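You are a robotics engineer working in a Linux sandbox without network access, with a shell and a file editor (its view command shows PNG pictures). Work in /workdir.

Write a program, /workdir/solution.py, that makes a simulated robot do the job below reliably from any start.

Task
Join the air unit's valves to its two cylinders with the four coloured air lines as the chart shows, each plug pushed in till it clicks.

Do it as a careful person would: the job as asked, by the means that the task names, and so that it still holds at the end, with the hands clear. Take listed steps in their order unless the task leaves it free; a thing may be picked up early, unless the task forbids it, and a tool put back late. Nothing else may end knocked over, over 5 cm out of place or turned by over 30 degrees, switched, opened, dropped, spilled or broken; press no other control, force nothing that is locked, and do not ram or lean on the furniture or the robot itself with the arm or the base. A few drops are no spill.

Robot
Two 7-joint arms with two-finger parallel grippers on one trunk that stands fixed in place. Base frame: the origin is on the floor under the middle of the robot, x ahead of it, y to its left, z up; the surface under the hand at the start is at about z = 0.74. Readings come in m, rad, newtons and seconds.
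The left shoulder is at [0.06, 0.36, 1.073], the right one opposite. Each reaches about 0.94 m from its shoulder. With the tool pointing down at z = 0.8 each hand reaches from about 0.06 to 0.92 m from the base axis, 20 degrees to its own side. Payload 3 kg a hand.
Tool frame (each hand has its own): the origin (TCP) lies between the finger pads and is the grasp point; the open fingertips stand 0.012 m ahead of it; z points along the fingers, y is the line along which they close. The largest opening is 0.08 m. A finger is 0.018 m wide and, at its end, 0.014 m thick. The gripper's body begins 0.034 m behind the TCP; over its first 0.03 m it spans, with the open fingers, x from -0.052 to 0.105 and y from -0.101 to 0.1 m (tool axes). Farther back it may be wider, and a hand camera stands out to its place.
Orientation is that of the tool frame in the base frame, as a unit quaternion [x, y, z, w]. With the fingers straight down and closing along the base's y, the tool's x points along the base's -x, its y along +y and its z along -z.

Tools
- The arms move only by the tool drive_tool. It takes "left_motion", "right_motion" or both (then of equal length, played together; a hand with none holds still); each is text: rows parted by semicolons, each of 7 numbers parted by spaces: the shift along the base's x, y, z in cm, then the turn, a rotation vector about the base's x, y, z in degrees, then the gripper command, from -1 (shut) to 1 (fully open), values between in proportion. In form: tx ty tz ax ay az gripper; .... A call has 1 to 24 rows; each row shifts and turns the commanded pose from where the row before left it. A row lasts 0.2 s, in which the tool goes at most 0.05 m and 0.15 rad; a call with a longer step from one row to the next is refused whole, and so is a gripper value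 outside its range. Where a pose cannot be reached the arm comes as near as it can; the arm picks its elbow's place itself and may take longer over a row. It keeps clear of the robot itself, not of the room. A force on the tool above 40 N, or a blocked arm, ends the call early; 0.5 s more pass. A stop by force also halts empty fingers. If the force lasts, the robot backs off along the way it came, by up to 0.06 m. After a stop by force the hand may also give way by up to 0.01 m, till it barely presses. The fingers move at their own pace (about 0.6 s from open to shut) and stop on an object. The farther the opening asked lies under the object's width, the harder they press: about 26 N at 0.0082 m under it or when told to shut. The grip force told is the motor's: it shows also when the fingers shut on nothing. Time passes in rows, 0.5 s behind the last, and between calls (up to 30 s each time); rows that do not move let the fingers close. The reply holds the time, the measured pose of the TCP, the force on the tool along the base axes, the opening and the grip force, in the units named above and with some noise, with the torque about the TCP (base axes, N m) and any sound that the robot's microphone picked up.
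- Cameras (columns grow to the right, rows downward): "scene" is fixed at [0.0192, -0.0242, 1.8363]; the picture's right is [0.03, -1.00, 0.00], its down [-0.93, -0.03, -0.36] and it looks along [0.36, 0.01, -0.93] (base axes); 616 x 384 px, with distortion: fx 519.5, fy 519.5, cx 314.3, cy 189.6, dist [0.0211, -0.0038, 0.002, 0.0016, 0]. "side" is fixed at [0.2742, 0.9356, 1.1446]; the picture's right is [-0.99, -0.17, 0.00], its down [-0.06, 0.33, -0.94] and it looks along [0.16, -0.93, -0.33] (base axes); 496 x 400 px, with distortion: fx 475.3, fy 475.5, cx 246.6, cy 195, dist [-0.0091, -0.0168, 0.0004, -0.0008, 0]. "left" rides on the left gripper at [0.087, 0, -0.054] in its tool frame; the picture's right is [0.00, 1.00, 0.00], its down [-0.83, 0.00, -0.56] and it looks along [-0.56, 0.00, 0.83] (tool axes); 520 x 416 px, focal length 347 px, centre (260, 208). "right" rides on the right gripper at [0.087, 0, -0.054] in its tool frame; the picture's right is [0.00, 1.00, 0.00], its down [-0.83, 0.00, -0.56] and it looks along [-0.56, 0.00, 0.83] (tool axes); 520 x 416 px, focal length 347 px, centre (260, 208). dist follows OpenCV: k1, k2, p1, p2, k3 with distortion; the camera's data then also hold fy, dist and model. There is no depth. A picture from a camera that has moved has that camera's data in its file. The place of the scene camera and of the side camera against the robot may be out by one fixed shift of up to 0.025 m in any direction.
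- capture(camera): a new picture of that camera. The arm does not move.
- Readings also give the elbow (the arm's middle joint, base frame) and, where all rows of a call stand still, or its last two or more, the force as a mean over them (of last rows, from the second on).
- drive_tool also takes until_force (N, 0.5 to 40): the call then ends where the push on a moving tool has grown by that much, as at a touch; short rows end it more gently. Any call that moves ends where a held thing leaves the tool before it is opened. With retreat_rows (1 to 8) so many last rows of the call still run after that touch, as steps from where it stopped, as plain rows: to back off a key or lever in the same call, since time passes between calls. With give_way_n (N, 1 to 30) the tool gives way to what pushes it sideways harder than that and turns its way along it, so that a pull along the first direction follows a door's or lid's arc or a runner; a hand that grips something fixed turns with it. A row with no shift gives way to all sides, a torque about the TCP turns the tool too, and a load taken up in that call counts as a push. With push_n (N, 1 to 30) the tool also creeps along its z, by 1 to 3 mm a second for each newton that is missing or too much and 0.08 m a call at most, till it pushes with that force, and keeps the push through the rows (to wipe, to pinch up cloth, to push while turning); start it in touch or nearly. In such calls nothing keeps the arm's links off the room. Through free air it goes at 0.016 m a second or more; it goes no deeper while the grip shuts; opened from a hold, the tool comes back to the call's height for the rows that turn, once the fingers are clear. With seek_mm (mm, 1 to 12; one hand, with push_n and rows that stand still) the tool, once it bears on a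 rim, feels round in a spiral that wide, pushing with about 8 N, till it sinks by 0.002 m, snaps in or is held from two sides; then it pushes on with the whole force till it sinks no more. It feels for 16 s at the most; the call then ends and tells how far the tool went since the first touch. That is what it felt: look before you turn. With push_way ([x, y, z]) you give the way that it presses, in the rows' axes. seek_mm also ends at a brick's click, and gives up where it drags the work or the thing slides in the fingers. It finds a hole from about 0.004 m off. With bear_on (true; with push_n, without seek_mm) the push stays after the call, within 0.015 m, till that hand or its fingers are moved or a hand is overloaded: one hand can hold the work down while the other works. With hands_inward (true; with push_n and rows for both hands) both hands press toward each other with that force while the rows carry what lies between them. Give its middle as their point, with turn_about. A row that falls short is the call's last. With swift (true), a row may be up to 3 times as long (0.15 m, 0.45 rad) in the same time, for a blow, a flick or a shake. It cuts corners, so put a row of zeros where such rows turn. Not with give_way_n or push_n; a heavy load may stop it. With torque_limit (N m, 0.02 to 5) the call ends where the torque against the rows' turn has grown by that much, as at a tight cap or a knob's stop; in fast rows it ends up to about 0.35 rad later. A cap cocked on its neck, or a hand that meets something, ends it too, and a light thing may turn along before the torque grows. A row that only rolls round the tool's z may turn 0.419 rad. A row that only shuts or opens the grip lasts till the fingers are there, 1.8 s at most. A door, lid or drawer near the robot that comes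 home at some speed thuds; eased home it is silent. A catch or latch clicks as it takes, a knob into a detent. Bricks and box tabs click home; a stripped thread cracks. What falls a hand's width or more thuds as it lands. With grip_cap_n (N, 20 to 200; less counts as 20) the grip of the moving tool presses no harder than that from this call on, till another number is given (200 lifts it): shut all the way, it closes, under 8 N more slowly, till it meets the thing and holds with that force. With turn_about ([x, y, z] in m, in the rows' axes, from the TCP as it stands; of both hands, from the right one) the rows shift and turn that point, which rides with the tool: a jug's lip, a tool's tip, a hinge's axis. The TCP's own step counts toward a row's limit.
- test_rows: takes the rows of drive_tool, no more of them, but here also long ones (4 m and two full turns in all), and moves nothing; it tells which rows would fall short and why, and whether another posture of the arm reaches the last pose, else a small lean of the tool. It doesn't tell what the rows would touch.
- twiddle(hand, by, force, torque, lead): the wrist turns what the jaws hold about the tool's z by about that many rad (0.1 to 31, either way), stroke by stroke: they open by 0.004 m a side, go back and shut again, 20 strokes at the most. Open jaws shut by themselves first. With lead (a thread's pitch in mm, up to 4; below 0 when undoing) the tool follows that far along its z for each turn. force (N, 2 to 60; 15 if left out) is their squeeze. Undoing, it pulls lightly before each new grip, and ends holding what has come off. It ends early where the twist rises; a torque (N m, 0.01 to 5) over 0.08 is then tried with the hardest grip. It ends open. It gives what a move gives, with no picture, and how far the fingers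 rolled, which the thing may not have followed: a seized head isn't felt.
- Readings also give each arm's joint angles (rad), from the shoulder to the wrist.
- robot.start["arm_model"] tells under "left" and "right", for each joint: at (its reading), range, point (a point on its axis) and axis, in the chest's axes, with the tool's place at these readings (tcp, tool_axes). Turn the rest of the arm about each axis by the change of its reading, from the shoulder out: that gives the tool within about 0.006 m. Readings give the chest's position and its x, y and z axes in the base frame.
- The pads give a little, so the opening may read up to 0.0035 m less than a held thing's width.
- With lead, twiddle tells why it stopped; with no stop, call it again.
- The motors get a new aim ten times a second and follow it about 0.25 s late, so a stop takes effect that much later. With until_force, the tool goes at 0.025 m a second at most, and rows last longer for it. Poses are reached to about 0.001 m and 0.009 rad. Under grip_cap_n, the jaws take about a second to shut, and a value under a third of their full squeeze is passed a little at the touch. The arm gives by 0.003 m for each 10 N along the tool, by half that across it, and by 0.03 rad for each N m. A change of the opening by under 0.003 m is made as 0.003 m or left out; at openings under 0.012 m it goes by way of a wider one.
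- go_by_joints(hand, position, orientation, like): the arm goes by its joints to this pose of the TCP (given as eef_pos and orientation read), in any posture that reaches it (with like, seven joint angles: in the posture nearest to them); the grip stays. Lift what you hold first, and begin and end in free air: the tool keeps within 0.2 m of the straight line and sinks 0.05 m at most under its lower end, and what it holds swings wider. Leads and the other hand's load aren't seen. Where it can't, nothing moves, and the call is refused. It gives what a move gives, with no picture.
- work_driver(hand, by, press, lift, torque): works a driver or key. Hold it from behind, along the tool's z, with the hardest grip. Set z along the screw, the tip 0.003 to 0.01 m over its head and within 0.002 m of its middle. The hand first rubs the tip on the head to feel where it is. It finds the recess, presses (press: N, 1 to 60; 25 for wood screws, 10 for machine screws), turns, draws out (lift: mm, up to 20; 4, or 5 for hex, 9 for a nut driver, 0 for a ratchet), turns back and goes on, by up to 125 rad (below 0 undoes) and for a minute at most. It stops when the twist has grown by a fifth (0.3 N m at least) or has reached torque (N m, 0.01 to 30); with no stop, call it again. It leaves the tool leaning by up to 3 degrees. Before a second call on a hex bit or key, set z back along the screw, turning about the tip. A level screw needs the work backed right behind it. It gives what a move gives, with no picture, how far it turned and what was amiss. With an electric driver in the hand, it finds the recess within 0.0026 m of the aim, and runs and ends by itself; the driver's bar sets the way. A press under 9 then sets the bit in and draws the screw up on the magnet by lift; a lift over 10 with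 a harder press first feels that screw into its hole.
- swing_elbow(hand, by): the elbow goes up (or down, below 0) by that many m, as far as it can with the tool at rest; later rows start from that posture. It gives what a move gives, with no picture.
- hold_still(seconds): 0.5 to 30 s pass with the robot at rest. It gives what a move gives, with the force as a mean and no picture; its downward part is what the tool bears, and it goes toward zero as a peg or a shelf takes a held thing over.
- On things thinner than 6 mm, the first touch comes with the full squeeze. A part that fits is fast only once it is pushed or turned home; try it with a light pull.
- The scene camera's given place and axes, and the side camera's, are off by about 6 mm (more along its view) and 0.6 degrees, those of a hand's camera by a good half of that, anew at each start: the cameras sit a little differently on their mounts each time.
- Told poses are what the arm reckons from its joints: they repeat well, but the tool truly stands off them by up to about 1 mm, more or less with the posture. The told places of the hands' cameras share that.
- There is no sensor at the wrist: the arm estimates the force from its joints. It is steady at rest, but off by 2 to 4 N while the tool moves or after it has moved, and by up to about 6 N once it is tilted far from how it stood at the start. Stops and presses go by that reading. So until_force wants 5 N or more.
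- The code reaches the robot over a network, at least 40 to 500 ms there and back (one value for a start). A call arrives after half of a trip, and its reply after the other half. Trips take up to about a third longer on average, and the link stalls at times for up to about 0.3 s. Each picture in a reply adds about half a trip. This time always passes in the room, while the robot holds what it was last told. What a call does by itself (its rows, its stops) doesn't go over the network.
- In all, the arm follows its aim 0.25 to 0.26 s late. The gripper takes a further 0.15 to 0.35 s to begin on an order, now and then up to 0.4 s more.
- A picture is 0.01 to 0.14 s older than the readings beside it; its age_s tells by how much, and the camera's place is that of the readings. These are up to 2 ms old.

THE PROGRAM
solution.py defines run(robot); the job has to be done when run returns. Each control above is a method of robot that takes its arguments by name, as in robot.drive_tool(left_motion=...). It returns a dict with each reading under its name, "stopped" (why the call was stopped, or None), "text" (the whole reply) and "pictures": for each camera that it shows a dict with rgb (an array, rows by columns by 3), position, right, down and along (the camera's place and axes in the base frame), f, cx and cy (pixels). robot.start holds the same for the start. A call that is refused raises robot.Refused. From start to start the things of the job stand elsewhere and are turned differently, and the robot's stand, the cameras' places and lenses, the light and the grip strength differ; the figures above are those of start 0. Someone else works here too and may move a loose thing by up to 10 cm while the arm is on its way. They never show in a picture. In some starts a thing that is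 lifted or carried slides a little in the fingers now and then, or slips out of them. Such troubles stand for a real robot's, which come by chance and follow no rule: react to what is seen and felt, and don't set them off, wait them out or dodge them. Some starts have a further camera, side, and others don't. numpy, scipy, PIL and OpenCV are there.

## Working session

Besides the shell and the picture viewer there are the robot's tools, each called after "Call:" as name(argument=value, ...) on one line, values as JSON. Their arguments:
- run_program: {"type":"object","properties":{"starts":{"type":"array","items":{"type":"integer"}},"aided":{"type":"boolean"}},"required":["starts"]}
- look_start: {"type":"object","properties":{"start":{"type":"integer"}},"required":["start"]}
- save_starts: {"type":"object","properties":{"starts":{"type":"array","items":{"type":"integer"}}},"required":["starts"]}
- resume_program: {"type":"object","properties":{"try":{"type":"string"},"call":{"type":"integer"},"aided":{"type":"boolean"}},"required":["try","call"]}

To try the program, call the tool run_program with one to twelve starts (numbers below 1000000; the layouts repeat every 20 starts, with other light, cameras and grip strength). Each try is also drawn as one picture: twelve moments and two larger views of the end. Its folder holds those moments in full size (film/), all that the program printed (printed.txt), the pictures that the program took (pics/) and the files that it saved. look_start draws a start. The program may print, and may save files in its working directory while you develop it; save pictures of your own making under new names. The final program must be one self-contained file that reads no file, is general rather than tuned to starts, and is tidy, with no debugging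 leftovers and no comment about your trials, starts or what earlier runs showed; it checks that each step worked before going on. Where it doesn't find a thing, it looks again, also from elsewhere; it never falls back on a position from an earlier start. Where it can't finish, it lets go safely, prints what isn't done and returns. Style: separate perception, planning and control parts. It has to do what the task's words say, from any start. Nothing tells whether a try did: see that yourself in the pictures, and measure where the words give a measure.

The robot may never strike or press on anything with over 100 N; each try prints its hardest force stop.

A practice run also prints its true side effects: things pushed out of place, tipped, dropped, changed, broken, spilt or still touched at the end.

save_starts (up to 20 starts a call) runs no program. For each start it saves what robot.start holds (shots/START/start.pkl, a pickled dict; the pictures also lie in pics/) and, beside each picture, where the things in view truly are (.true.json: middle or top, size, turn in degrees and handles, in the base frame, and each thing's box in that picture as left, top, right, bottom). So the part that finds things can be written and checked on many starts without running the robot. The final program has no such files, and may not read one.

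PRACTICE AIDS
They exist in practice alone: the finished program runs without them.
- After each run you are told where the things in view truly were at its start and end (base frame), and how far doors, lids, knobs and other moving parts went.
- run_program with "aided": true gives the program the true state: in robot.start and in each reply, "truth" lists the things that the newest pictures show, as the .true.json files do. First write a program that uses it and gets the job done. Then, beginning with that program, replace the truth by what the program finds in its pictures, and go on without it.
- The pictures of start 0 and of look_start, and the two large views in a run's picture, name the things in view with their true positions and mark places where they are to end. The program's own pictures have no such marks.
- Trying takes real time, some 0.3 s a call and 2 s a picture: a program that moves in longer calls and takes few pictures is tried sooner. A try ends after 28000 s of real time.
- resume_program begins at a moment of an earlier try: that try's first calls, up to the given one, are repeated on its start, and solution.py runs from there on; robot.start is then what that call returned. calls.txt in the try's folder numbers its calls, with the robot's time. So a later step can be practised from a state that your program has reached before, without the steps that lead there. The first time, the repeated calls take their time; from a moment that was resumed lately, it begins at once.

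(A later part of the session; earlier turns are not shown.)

View /workdir/v/a.png

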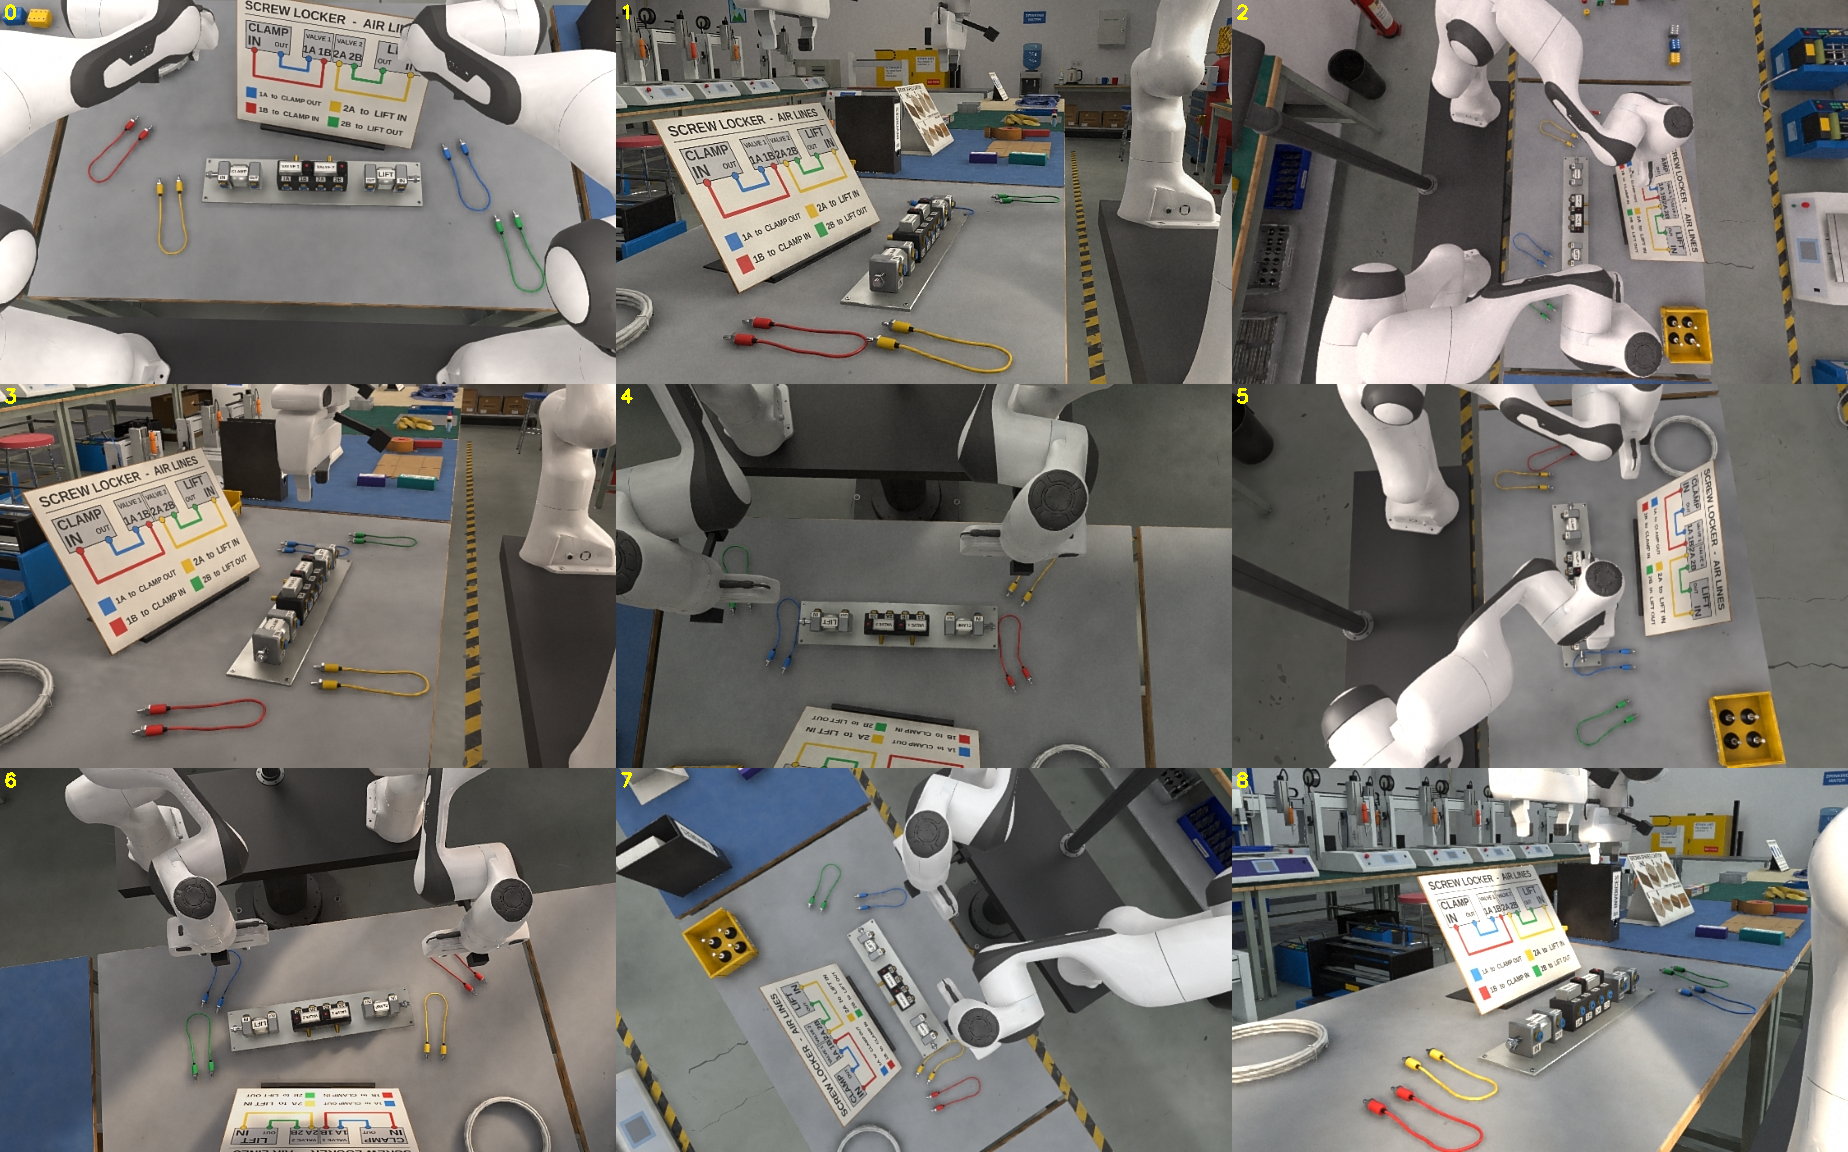

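View /workdir/v/b.png

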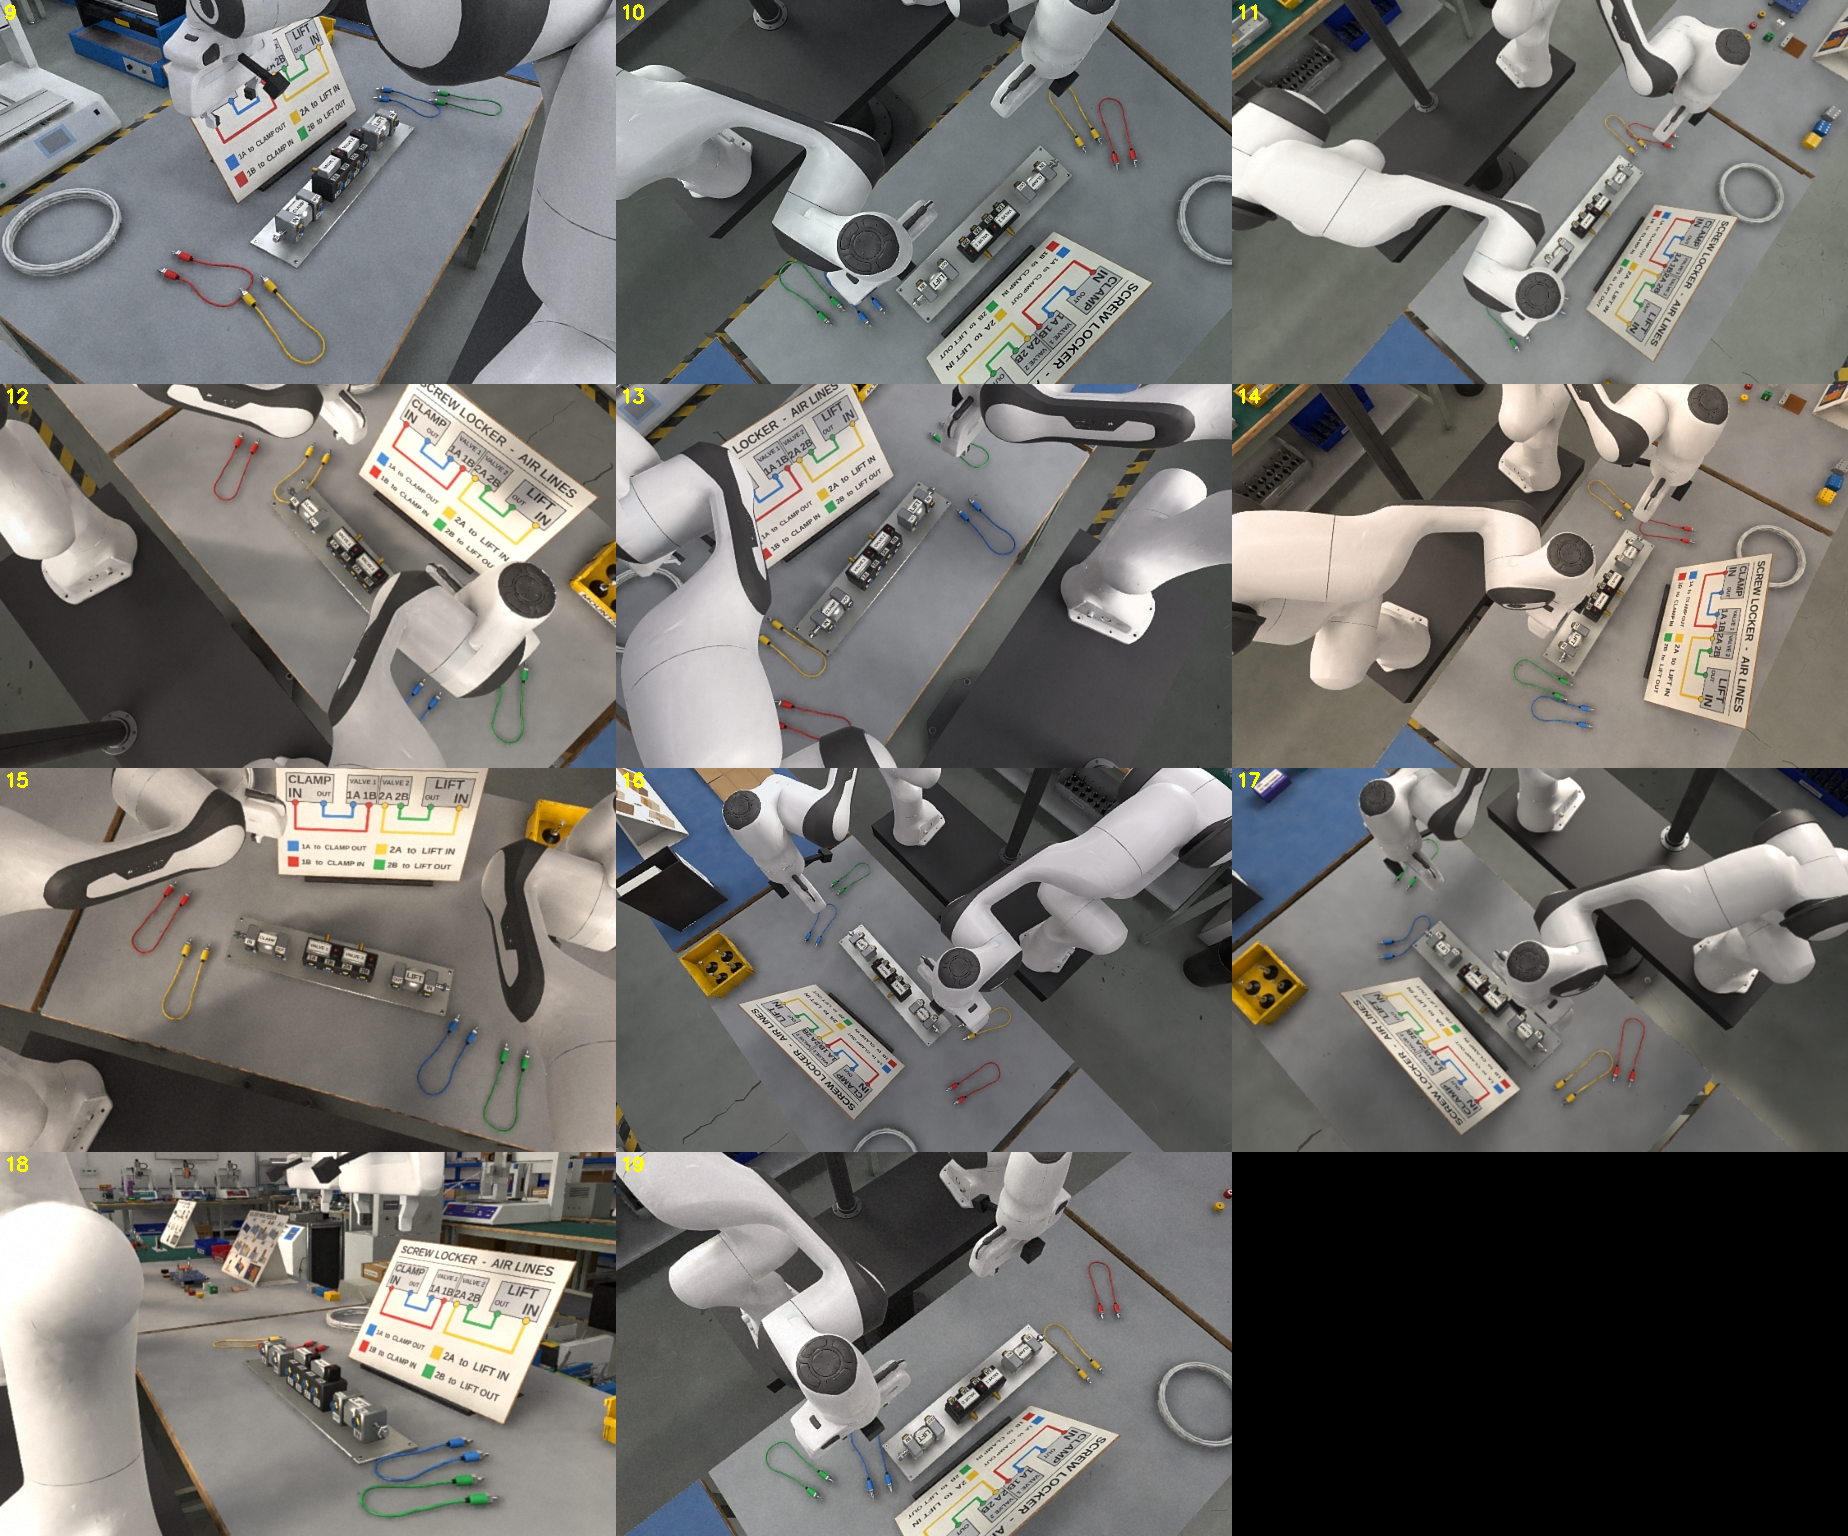

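View /workdir/v/c.png

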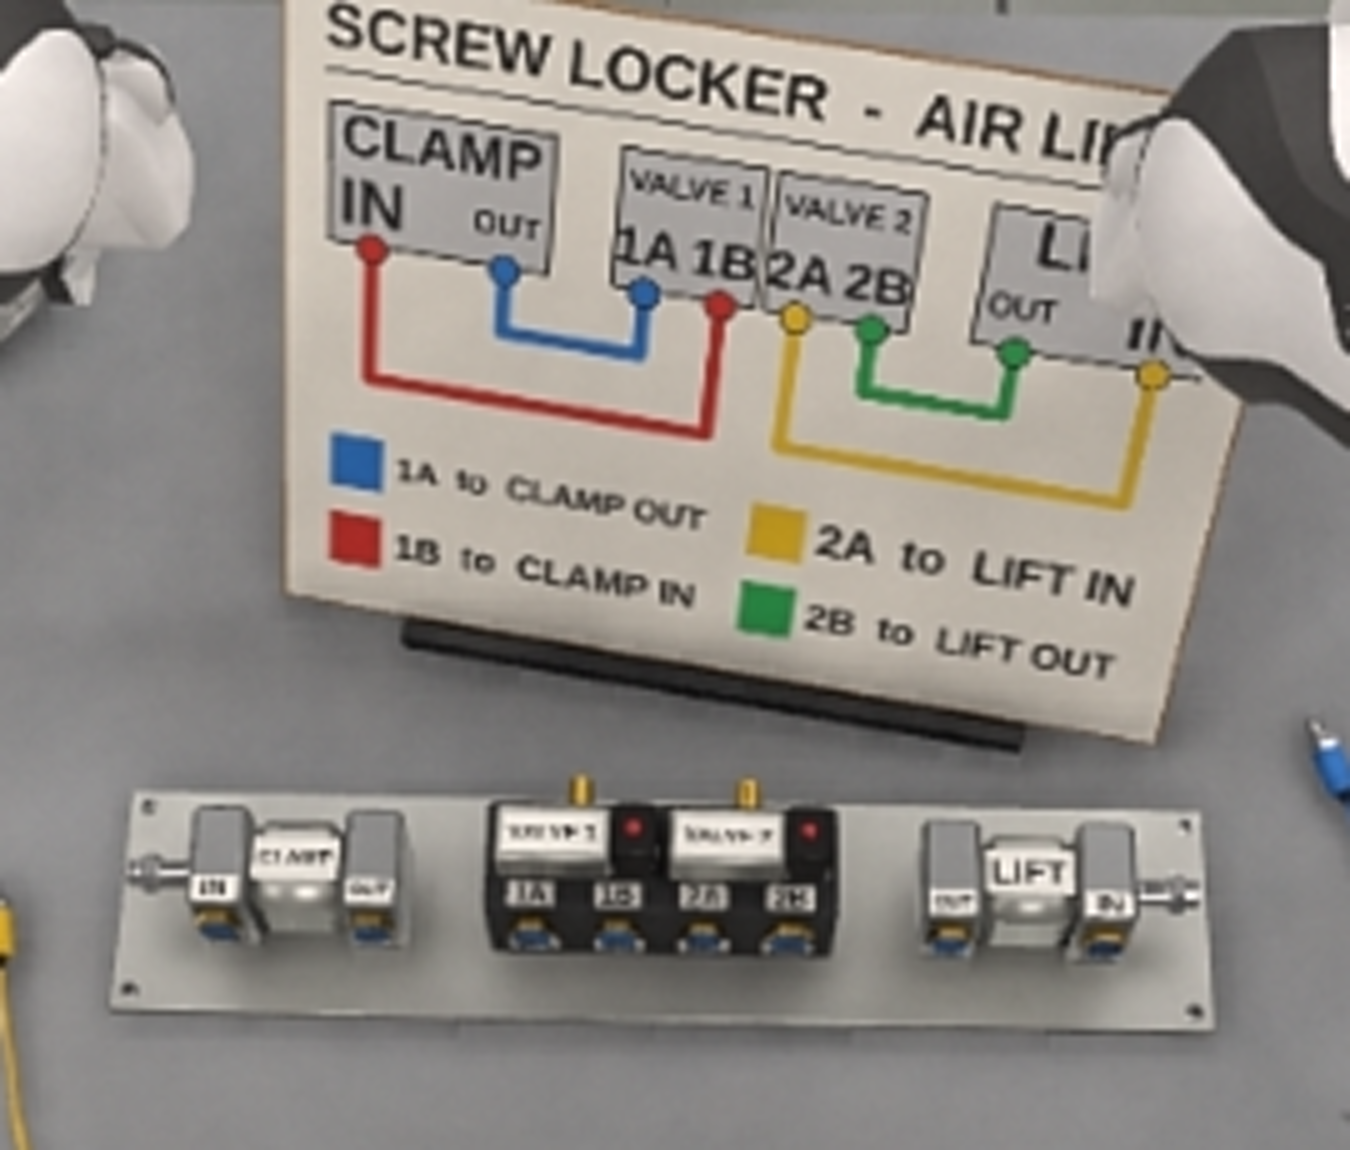

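```bash
cd /workdir; python3 -c "
import pickle,json,glob
import numpy as np
for s in range(20):
    d=pickle.load(open(f'shots/{s}/start.pkl','rb'))
    T={}
    for f in glob.glob(f'shots/{s}/pics/*.true.json'):
        for t in json.load(open(f))['things']:
            T[(t['name'],tuple(t['centre']))]=t
    print('==',s,list(d['pictures']),d['left_eef_pos'],d['left_orientation'],d['right_eef_pos'],d['right_orientation'],d['chest position'],d['chest axes'][0])
    for c,p in d['pictures'].items(): print('    ',c,p['rgb'].shape,p['f'],p['position'], p.get('dist'))
    for k,t in sorted(T.items()):
        if 'air line' in t['name'] and 'chart' not in t['name']: continue
        print('   ',t['name'],t['centre'],t.get('yaw'),t.get('tilt'),t.get('foot_top_z'))
" > v/tab.txt; head -120 v/tab.txt; grep == v/tab.txt
```

```text
== 0 ['scene', 'right', 'left', 'side'] [0.5939, 0.2557, 1.0597] [0.001, 1.0, 0.0, 0.0] [0.5817, -0.2609, 1.0429] [0.001, 1.0, -0.001, -0.002] [-0.0001, -0.0, 1.0732] [1.0, -0.0004, 0.0]
     scene (384, 616, 3) 519.5 [ 0.0192 -0.0242  1.8363] [ 0.0211 -0.0038  0.002   0.0016  0.    ]
     right (416, 520, 3) 346.8 [ 0.4945 -0.2611  1.0956] None
     left (416, 520, 3) 346.8 [0.5067 0.2558 1.1124] None
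     side (400, 496, 3) 475.3 [0.2742 0.9356 1.1446] [-0.0091 -0.0168  0.0004 -0.0008  0.    ]
    air line chart [0.668, -0.044, 0.875] -100.0 0 [0.74, 1.009]
    blue tube plug [0.556, -0.321, 0.747] -71.0 90 [0.74, 0.754]
    blue tube plug [0.57, -0.362, 0.747] -71.0 90 [0.74, 0.754]
    green tube plug [0.381, -0.423, 0.747] -75.0 90 [0.74, 0.754]
    green tube plug [0.392, -0.465, 0.747] -75.0 90 [0.74, 0.754]
    levelling foot [0.858, -0.421, 0.775] -87.0 0 [0.744, 0.806]
    red tube plug [0.592, 0.392, 0.747] -124.0 90 [0.74, 0.754]
    red tube plug [0.617, 0.428, 0.747] -124.0 90 [0.74, 0.754]
    tied tube coil [0.85, 0.41, 0.751] -160.0 0 [0.74, 0.762]
    yellow tube plug [0.453, 0.338, 0.747] -80.0 90 [0.74, 0.754]
    yellow tube plug [0.461, 0.295, 0.747] -80.0 90 [0.74, 0.754]
== 1 ['scene', 'right', 'left', 'side'] [0.6375, 0.2359, 1.1218] [0.0, 1.0, 0.0, -0.001] [0.5201, -0.2604, 1.0878] [0.0, 1.0, 0.001, 0.0] [0.0002, -0.0001, 1.073] [1.0, -0.0004, 0.0]
     scene (384, 616, 3) 519.5 [0.2624 0.9017 1.0829] [ 0.0211 -0.0038  0.002   0.0016  0.    ]
     right (416, 520, 3) 346.8 [ 0.4341 -0.2606  1.1405] None
     left (416, 520, 3) 346.8 [0.5512 0.2355 1.175 ] None
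     side (400, 496, 3) 542.9 [0.1217 1.5813 1.4097] [-0.0091 -0.0168  0.0004 -0.0008  0.    ]
    air line chart [0.768, 0.031, 0.875] -102.0 0 [0.74, 1.009]
    blue tube plug [0.599, -0.359, 0.747] -125.0 90 [0.74, 0.754]
    blue tube plug [0.624, -0.323, 0.747] -125.0 90 [0.74, 0.754]
    green tube plug [0.403, -0.401, 0.747] -69.0 90 [0.74, 0.754]
    green tube plug [0.419, -0.442, 0.747] -69.0 90 [0.74, 0.754]
    red tube plug [0.658, 0.375, 0.747] -88.0 90 [0.74, 0.754]
    red tube plug [0.66, 0.331, 0.747] -88.0 90 [0.74, 0.754]
    yellow tube plug [0.471, 0.296, 0.747] -98.0 90 [0.74, 0.754]
    yellow tube plug [0.477, 0.34, 0.747] -98.0 90 [0.74, 0.754]
== 2 ['scene', 'right', 'left', 'side'] [0.6265, 0.0477, 1.0662] [0.0, 1.0, 0.001, -0.001] [0.5239, -0.3863, 1.11] [0.0, 1.0, 0.0, 0.0] [0.0002, 0.0, 1.0731] [1.0, 0.0, 0.0]
     scene (384, 616, 3) 269.1 [ 0.3627 -0.1914  1.8784] [ 0.0211 -0.0038  0.002   0.0016  0.    ]
     right (416, 520, 3) 346.8 [ 0.4373 -0.3856  1.1628] None
     left (416, 520, 3) 346.8 [0.5402 0.0479 1.1196] None
     side (400, 496, 3) 471.3 [ 0.0915 -0.9586  1.1596] [-0.0091 -0.0168  0.0004 -0.0008  0.    ]
    air line chart [0.741, -0.07, 0.875] -81.0 0 [0.74, 1.009]
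    blue tube plug [0.34, -0.316, 0.747] -124.0 90 [0.74, 0.754]
    blue tube plug [0.364, -0.28, 0.747] -124.0 90 [0.74, 0.754]
    green tube plug [0.358, -0.52, 0.747] -126.0 90 [0.74, 0.754]
    green tube plug [0.384, -0.484, 0.747] -126.0 90 [0.74, 0.754]
    red tube plug [0.558, 0.303, 0.747] -104.0 90 [0.74, 0.754]
    red tube plug [0.569, 0.346, 0.747] -104.0 90 [0.74, 0.754]
    yellow tube plug [0.449, 0.195, 0.747] -118.0 90 [0.74, 0.754]
    yellow tube plug [0.469, 0.234, 0.747] -118.0 90 [0.74, 0.754]
== 3 ['scene', 'right', 'left', 'side'] [0.5026, 0.2138, 1.0485] [0.001, 1.0, 0.0, -0.001] [0.5903, -0.1758, 1.0713] [0.0, 1.0, 0.0, 0.0] [0.0001, -0.0001, 1.0732] [1.0, -0.0004, 0.0]
     scene (384, 616, 3) 519.5 [0.304  0.9324 1.2443] [ 0.0211 -0.0038  0.002   0.0016  0.    ]
     right (416, 520, 3) 346.8 [ 0.5045 -0.1757  1.1238] None
     left (416, 520, 3) 346.8 [0.4162 0.2137 1.1018] None
     side (400, 496, 3) 542.9 [0.0303 2.0265 1.7928] [-0.0091 -0.0168  0.0004 -0.0008  0.    ]
    air line chart [0.846, 0.068, 0.875] -106.0 0 [0.74, 1.009]
    blue tube plug [0.692, -0.228, 0.747] -82.0 90 [0.74, 0.754]
    blue tube plug [0.699, -0.271, 0.747] -82.0 90 [0.74, 0.754]
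    green tube plug [0.533, -0.335, 0.747] -81.0 90 [0.74, 0.754]
    green tube plug [0.54, -0.378, 0.747] -81.0 90 [0.74, 0.754]
    red tube plug [0.677, 0.439, 0.747] -66.0 90 [0.74, 0.754]
    red tube plug [0.694, 0.399, 0.747] -66.0 90 [0.74, 0.754]
    yellow tube plug [0.467, 0.277, 0.747] -81.0 90 [0.74, 0.754]
    yellow tube plug [0.474, 0.234, 0.747] -81.0 90 [0.74, 0.754]
== 4 ['scene', 'right', 'left', 'side'] [0.4565, 0.2704, 1.0829] [0.001, 1.0, -0.001, 0.0] [0.5503, -0.2186, 1.1221] [-0.003, 1.0, -0.002, 0.001] [-0.0, 0.0001, 1.0729] [1.0, -0.0004, 0.0]
     scene (384, 616, 3) 442.1 [0.6502 0.1196 1.8614] [ 0.0211 -0.0038  0.002   0.0016  0.    ]
     right (416, 520, 3) 346.8 [ 0.4634 -0.2184  1.1749] None
     left (416, 520, 3) 346.8 [0.3699 0.2711 1.1358] None
     side (400, 496, 3) 451.2 [ 0.1692 -0.7804  1.2454] [-0.0091 -0.0168  0.0004 -0.0008  0.    ]
    blue tube plug [0.663, -0.275, 0.747] -112.0 90 [0.74, 0.754]
    blue tube plug [0.679, -0.234, 0.747] -112.0 90 [0.74, 0.754]
    green tube plug [0.527, -0.34, 0.747] -77.0 90 [0.74, 0.754]
    green tube plug [0.537, -0.383, 0.747] -77.0 90 [0.74, 0.754]
    red tube plug [0.689, 0.361, 0.747] -62.0 90 [0.74, 0.754]
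    red tube plug [0.71, 0.322, 0.747] -62.0 90 [0.74, 0.754]
    yellow tube plug [0.478, 0.324, 0.747] -122.0 90 [0.74, 0.754]
    yellow tube plug [0.502, 0.361, 0.747] -122.0 90 [0.74, 0.754]
== 5 ['scene', 'right', 'left', 'side'] [0.5918, 0.3382, 1.0672] [0.001, 1.0, -0.001, 0.0] [0.4828, -0.0469, 1.0281] [0.001, 1.0, 0.0, 0.0] [0.0001, 0.0002, 1.073] [1.0, -0.0004, 0.0]
     scene (384, 616, 3) 494.0 [ 0.3671 -0.268   2.1593] [ 0.0211 -0.0038  0.002   0.0016  0.    ]
     right (416, 520, 3) 346.8 [ 0.3956 -0.0461  1.0801] None
     left (416, 520, 3) 346.8 [0.5056 0.3383 1.1204] None
     side (400, 496, 3) 485.7 [ 0.1079 -0.7167  1.2249] [-0.0091 -0.0168  0.0004 -0.0008  0.    ]
    air line chart [0.742, 0.121, 0.875] -93.0 0 [0.74, 1.009]
    blue tube plug [0.603, -0.169, 0.747] -93.0 90 [0.74, 0.754]
    blue tube plug [0.605, -0.125, 0.747] -93.0 90 [0.74, 0.754]
    green tube plug [0.579, -0.266, 0.747] -66.0 90 [0.74, 0.754]
    green tube plug [0.597, -0.307, 0.747] -66.0 90 [0.74, 0.754]
    red tube plug [0.496, 0.555, 0.747] -69.0 90 [0.74, 0.754]
    red tube plug [0.512, 0.514, 0.747] -69.0 90 [0.74, 0.754]
    tied tube coil [0.85, 0.51, 0.751] -160.0 0 [0.74, 0.762]
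    yellow tube plug [0.404, 0.398, 0.747] -96.0 90 [0.74, 0.754]
    yellow tube plug [0.409, 0.442, 0.747] -96.0 90 [0.74, 0.754]
== 6 ['scene', 'right', 'left', 'side'] [0.5738, 0.3585, 1.0723] [0.002, 1.0, 0.0, 0.0] [0.4984, -0.1562, 1.0831] [0.0, 1.0, 0.0, 0.0] [0.0001, -0.0, 1.0729] [1.0, -0.0004, 0.0]
     scene (384, 616, 3) 519.5 [ 0.85   -0.0142  2.1459] [ 0.0211 -0.0038  0.002   0.0016  0.    ]
     right (416, 520, 3) 346.8 [ 0.4127 -0.1561  1.136 ] None
     left (416, 520, 3) 346.8 [0.487  0.3586 1.1252] None
     side (400, 496, 3) 542.9 [0.2077 1.2363 1.2608] [-0.0091 -0.0168  0.0004 -0.0008  0.    ]
    blue tube plug [0.528, -0.268, 0.747] -118.0 90 [0.74, 0.754]
    blue tube plug [0.548, -0.229, 0.747] -118.0 90 [0.74, 0.754]
    green tube plug [0.716, -0.267, 0.747] -89.0 90 [0.74, 0.754]
    green tube plug [0.717, -0.31, 0.747] -89.0 90 [0.74, 0.754]
    red tube plug [0.578, 0.495, 0.747] -53.0 90 [0.74, 0.754]
    red tube plug [0.605, 0.46, 0.747] -53.0 90 [0.74, 0.754]
    yellow tube plug [0.753, 0.307, 0.747] -103.0 90 [0.74, 0.754]
    yellow tube plug [0.763, 0.35, 0.747] -103.0 90 [0.74, 0.754]
== 7 ['scene', 'right', 'left', 'side'] [0.4997, 0.2523, 1.0237] [0.0, 1.0, 0.0, 0.0] [0.4067, -0.0589, 1.1048] [0.0, 1.0, 0.0, 0.0] [-0.0001, 0.0, 1.0729] [1.0, 0.0, 0.0]
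     scene (384, 616, 3) 332.1 [0.5446 0.1476 1.8822] [ 0.0211 -0.0038  0.002   0.0016  0.    ]
     right (416, 520, 3) 346.8 [ 0.3197 -0.0579  1.1577] None
     left (416, 520, 3) 346.8 [0.4133 0.2526 1.077 ] None
     side (400, 496, 3) 542.9 [-0.1187 -0.9522  1.4156] [-0.0091 -0.0168  0.0004 -0.0008  0.    ]
    air line chart [0.828, 0.115, 0.875] -89.0 0 [0.74, 1.009]
    blue tube plug [0.562, -0.25, 0.747] -115.0 90 [0.74, 0.754]
    blue tube plug [0.58, -0.21, 0.747] -115.0 90 [0.74, 0.754]
    green tube plug [0.696, -0.288, 0.747] -54.0 90 [0.74, 0.754]
    green tube plug [0.722, -0.324, 0.747] -54.0 90 [0.74, 0.754]
    red tube plug [0.717, 0.455, 0.747] -102.0 90 [0.74, 0.754]
    red tube plug [0.726, 0.498, 0.747] -102.0 90 [0.74, 0.754]
    yellow tube plug [0.693, 0.403, 0.747] -64.0 90 [0.74, 0.754]
    yellow tube plug [0.712, 0.364, 0.747] -64.0 90 [0.74, 0.754]
== 8 ['scene', 'right', 'left', 'side'] [0.4877, 0.2361, 1.1019] [0.001, 1.0, 0.0, 0.0] [0.6119, -0.2179, 1.0376] [0.0, 1.0, 0.001, 0.0] [-0.0001, -0.0002, 1.073] [1.0, 0.0, 0.0]
     scene (384, 616, 3) 519.5 [0.0645 0.8902 1.0841] [ 0.0211 -0.0038  0.002   0.0016  0.    ]
     right (416, 520, 3) 346.8 [ 0.5252 -0.2185  1.0906] None
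     left (416, 520, 3) 346.8 [0.401  0.236  1.1553] None
     side (400, 496, 3) 529.5 [ 0.0949 -0.8397  1.0837] [-0.0091 -0.0168  0.0004 -0.0008  0.    ]
    air line chart [0.771, -0.075, 0.875] -89.0 0 [0.74, 1.009]
    blue tube plug [0.393, -0.262, 0.747] -113.0 90 [0.74, 0.754]
== 0 ['scene', 'right', 'left', 'side'] [0.5939, 0.2557, 1.0597] [0.001, 1.0, 0.0, 0.0] [0.5817, -0.2609, 1.0429] [0.001, 1.0, -0.001, -0.002] [-0.0001, -0.0, 1.0732] [1.0, -0.0004, 0.0]
== 1 ['scene', 'right', 'left', 'side'] [0.6375, 0.2359, 1.1218] [0.0, 1.0, 0.0, -0.001] [0.5201, -0.2604, 1.0878] [0.0, 1.0, 0.001, 0.0] [0.0002, -0.0001, 1.073] [1.0, -0.0004, 0.0]
== 2 ['scene', 'right', 'left', 'side'] [0.6265, 0.0477, 1.0662] [0.0, 1.0, 0.001, -0.001] [0.5239, -0.3863, 1.11] [0.0, 1.0, 0.0, 0.0] [0.0002, 0.0, 1.0731] [1.0, 0.0, 0.0]
== 3 ['scene', 'right', 'left', 'side'] [0.5026, 0.2138, 1.0485] [0.001, 1.0, 0.0, -0.001] [0.5903, -0.1758, 1.0713] [0.0, 1.0, 0.0, 0.0] [0.0001, -0.0001, 1.0732] [1.0, -0.0004, 0.0]
== 4 ['scene', 'right', 'left', 'side'] [0.4565, 0.2704, 1.0829] [0.001, 1.0, -0.001, 0.0] [0.5503, -0.2186, 1.1221] [-0.003, 1.0, -0.002, 0.001] [-0.0, 0.0001, 1.0729] [1.0, -0.0004, 0.0]
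== 5 ['scene', 'right', 'left', 'side'] [0.5918, 0.3382, 1.0672] [0.001, 1.0, -0.001, 0.0] [0.4828, -0.0469, 1.0281] [0.001, 1.0, 0.0, 0.0] [0.0001, 0.0002, 1.073] [1.0, -0.0004, 0.0]
== 6 ['scene', 'right', 'left', 'side'] [0.5738, 0.3585, 1.0723] [0.002, 1.0, 0.0, 0.0] [0.4984, -0.1562, 1.0831] [0.0, 1.0, 0.0, 0.0] [0.0001, -0.0, 1.0729] [1.0, -0.0004, 0.0]
== 7 ['scene', 'right', 'left', 'side'] [0.4997, 0.2523, 1.0237] [0.0, 1.0, 0.0, 0.0] [0.4067, -0.0589, 1.1048] [0.0, 1.0, 0.0, 0.0] [-0.0001, 0.0, 1.0729] [1.0, 0.0, 0.0]
== 8 ['scene', 'right', 'left', 'side'] [0.4877, 0.2361, 1.1019] [0.001, 1.0, 0.0, 0.0] [0.6119, -0.2179, 1.0376] [0.0, 1.0, 0.001, 0.0] [-0.0001, -0.0002, 1.073] [1.0, 0.0, 0.0]
== 9 ['scene', 'right', 'left', 'side'] [0.6144, 0.1473, 1.0191] [0.0, 1.0, 0.0, 0.0] [0.5793, -0.3494, 1.1181] [0.0, 1.0, 0.0, -0.001] [0.0, -0.0, 1.0729] [1.0, 0.0, 0.0]
== 10 ['scene', 'right', 'left', 'side'] [0.494, 0.1859, 1.1156] [0.001, 1.0, 0.0, 0.0] [0.5218, -0.1901, 1.0464] [0.001, 1.0, 0.0, -0.001] [-0.0, 0.0001, 1.0729] [1.0, -0.0004, 0.0]
== 11 ['scene', 'right', 'left', 'side'] [0.5887, 0.3243, 1.0586] [0.0, 1.0, 0.0, 0.0] [0.5919, -0.2324, 1.0439] [0.001, 1.0, 0.0, 0.0] [-0.0004, -0.0001, 1.0729] [1.0, -0.0004, 0.0]
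== 12 ['scene', 'right', 'left', 'side'] [0.5582, 0.1573, 1.023] [-0.001, 1.0, -0.001, 0.0] [0.4688, -0.2938, 1.0168] [0.0, 1.0, 0.001, -0.001] [-0.0, -0.0, 1.073] [1.0, -0.0004, 0.0]
== 13 ['scene', 'right', 'left', 'side'] [0.6813, 0.1215, 1.102] [0.0, 1.0, 0.0, 0.0] [0.4172, -0.3325, 1.1082] [-0.001, 1.0, 0.0, 0.0] [-0.0001, 0.0, 1.0729] [1.0, 0.0, 0.0]
== 14 ['scene', 'right', 'left', 'side'] [0.4539, 0.2681, 1.099] [0.0, 1.0, 0.0, 0.0] [0.4063, -0.0557, 1.0674] [-0.001, 1.0, 0.0, 0.0] [-0.0001, 0.0001, 1.073] [1.0, 0.0, 0.0]
== 15 ['scene', 'right', 'left', 'side'] [0.5631, 0.1201, 1.0754] [0.001, 1.0, 0.001, 0.0] [0.5544, -0.4035, 1.0759] [0.0, 1.0, 0.0, 0.0] [0.0002, -0.0001, 1.0729] [1.0, -0.0004, 0.0]
== 16 ['scene', 'right', 'left', 'side'] [0.4714, 0.3004, 1.0509] [0.0, 1.0, 0.0, 0.0] [0.5709, -0.1497, 1.1118] [0.0, 1.0, 0.0, 0.0] [0.0, 0.0001, 1.0729] [1.0, 0.0, 0.0]
== 17 ['scene', 'right', 'left', 'side'] [0.5375, 0.1014, 1.0656] [0.001, 1.0, 0.0, 0.0] [0.5075, -0.326, 1.046] [0.001, 1.0, 0.0, 0.0] [0.0001, 0.0002, 1.0732] [1.0, -0.0004, 0.0]
== 18 ['scene', 'right', 'left', 'side'] [0.5948, 0.1716, 1.0896] [0.001, 1.0, -0.001, 0.0] [0.4855, -0.2556, 1.0913] [0.002, 1.0, 0.0, 0.001] [-0.0, -0.0, 1.073] [1.0, -0.0004, 0.0]
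== 19 ['scene', 'right', 'left', 'side'] [0.4073, 0.0504, 1.0859] [0.0, 1.0, 0.0, 0.0] [0.4671, -0.3609, 1.0501] [0.0, 1.0, 0.0, 0.0] [0.0001, 0.0002, 1.073] [1.0, 0.0, 0.0]
```

Call:
look_start(start=8)

```text
time: 0.0
left_eef_pos: [0.4877, 0.2361, 1.1019]
left_orientation: [0.001, 1.0, 0.0, 0.0]
left_contact_force: [0.0, 0.0, 0.0]
left_wrist_torque: [0.0, 0.0, 0.0]
left_opening: 0.0801
left_finger_force: 0.1
left_joint angles: [0.143, -0.335, 0.127, 2.344, 0.045, 1.131, 0.243]
left_elbow: [0.032, 0.3531, 1.3979]
right_eef_pos: [0.6119, -0.2179, 1.0376]
right_orientation: [0.0, 1.0, 0.001, 0.0]
right_contact_force: [0.0, 0.0, 0.0]
right_wrist_torque: [0.0, 0.0, 0.0]
right_opening: 0.0801
right_finger_force: 0.1
right_joint angles: [0.168, 0.098, 0.086, 2.037, -0.009, 1.007, 0.257]
right_elbow: [0.1701, -0.3341, 1.3801]
chest position: [-0.0001, -0.0002, 1.073]
chest axes: [[1.0, 0.0, 0.0], [0.0, 1.0, 0.0], [0.0, 0.0, 1.0]]
pictures: runs/002_start8/pics/000_scene.png, runs/002_start8/pics/000_right.png, runs/002_start8/pics/000_left.png, runs/002_start8/pics/000_side.png
```

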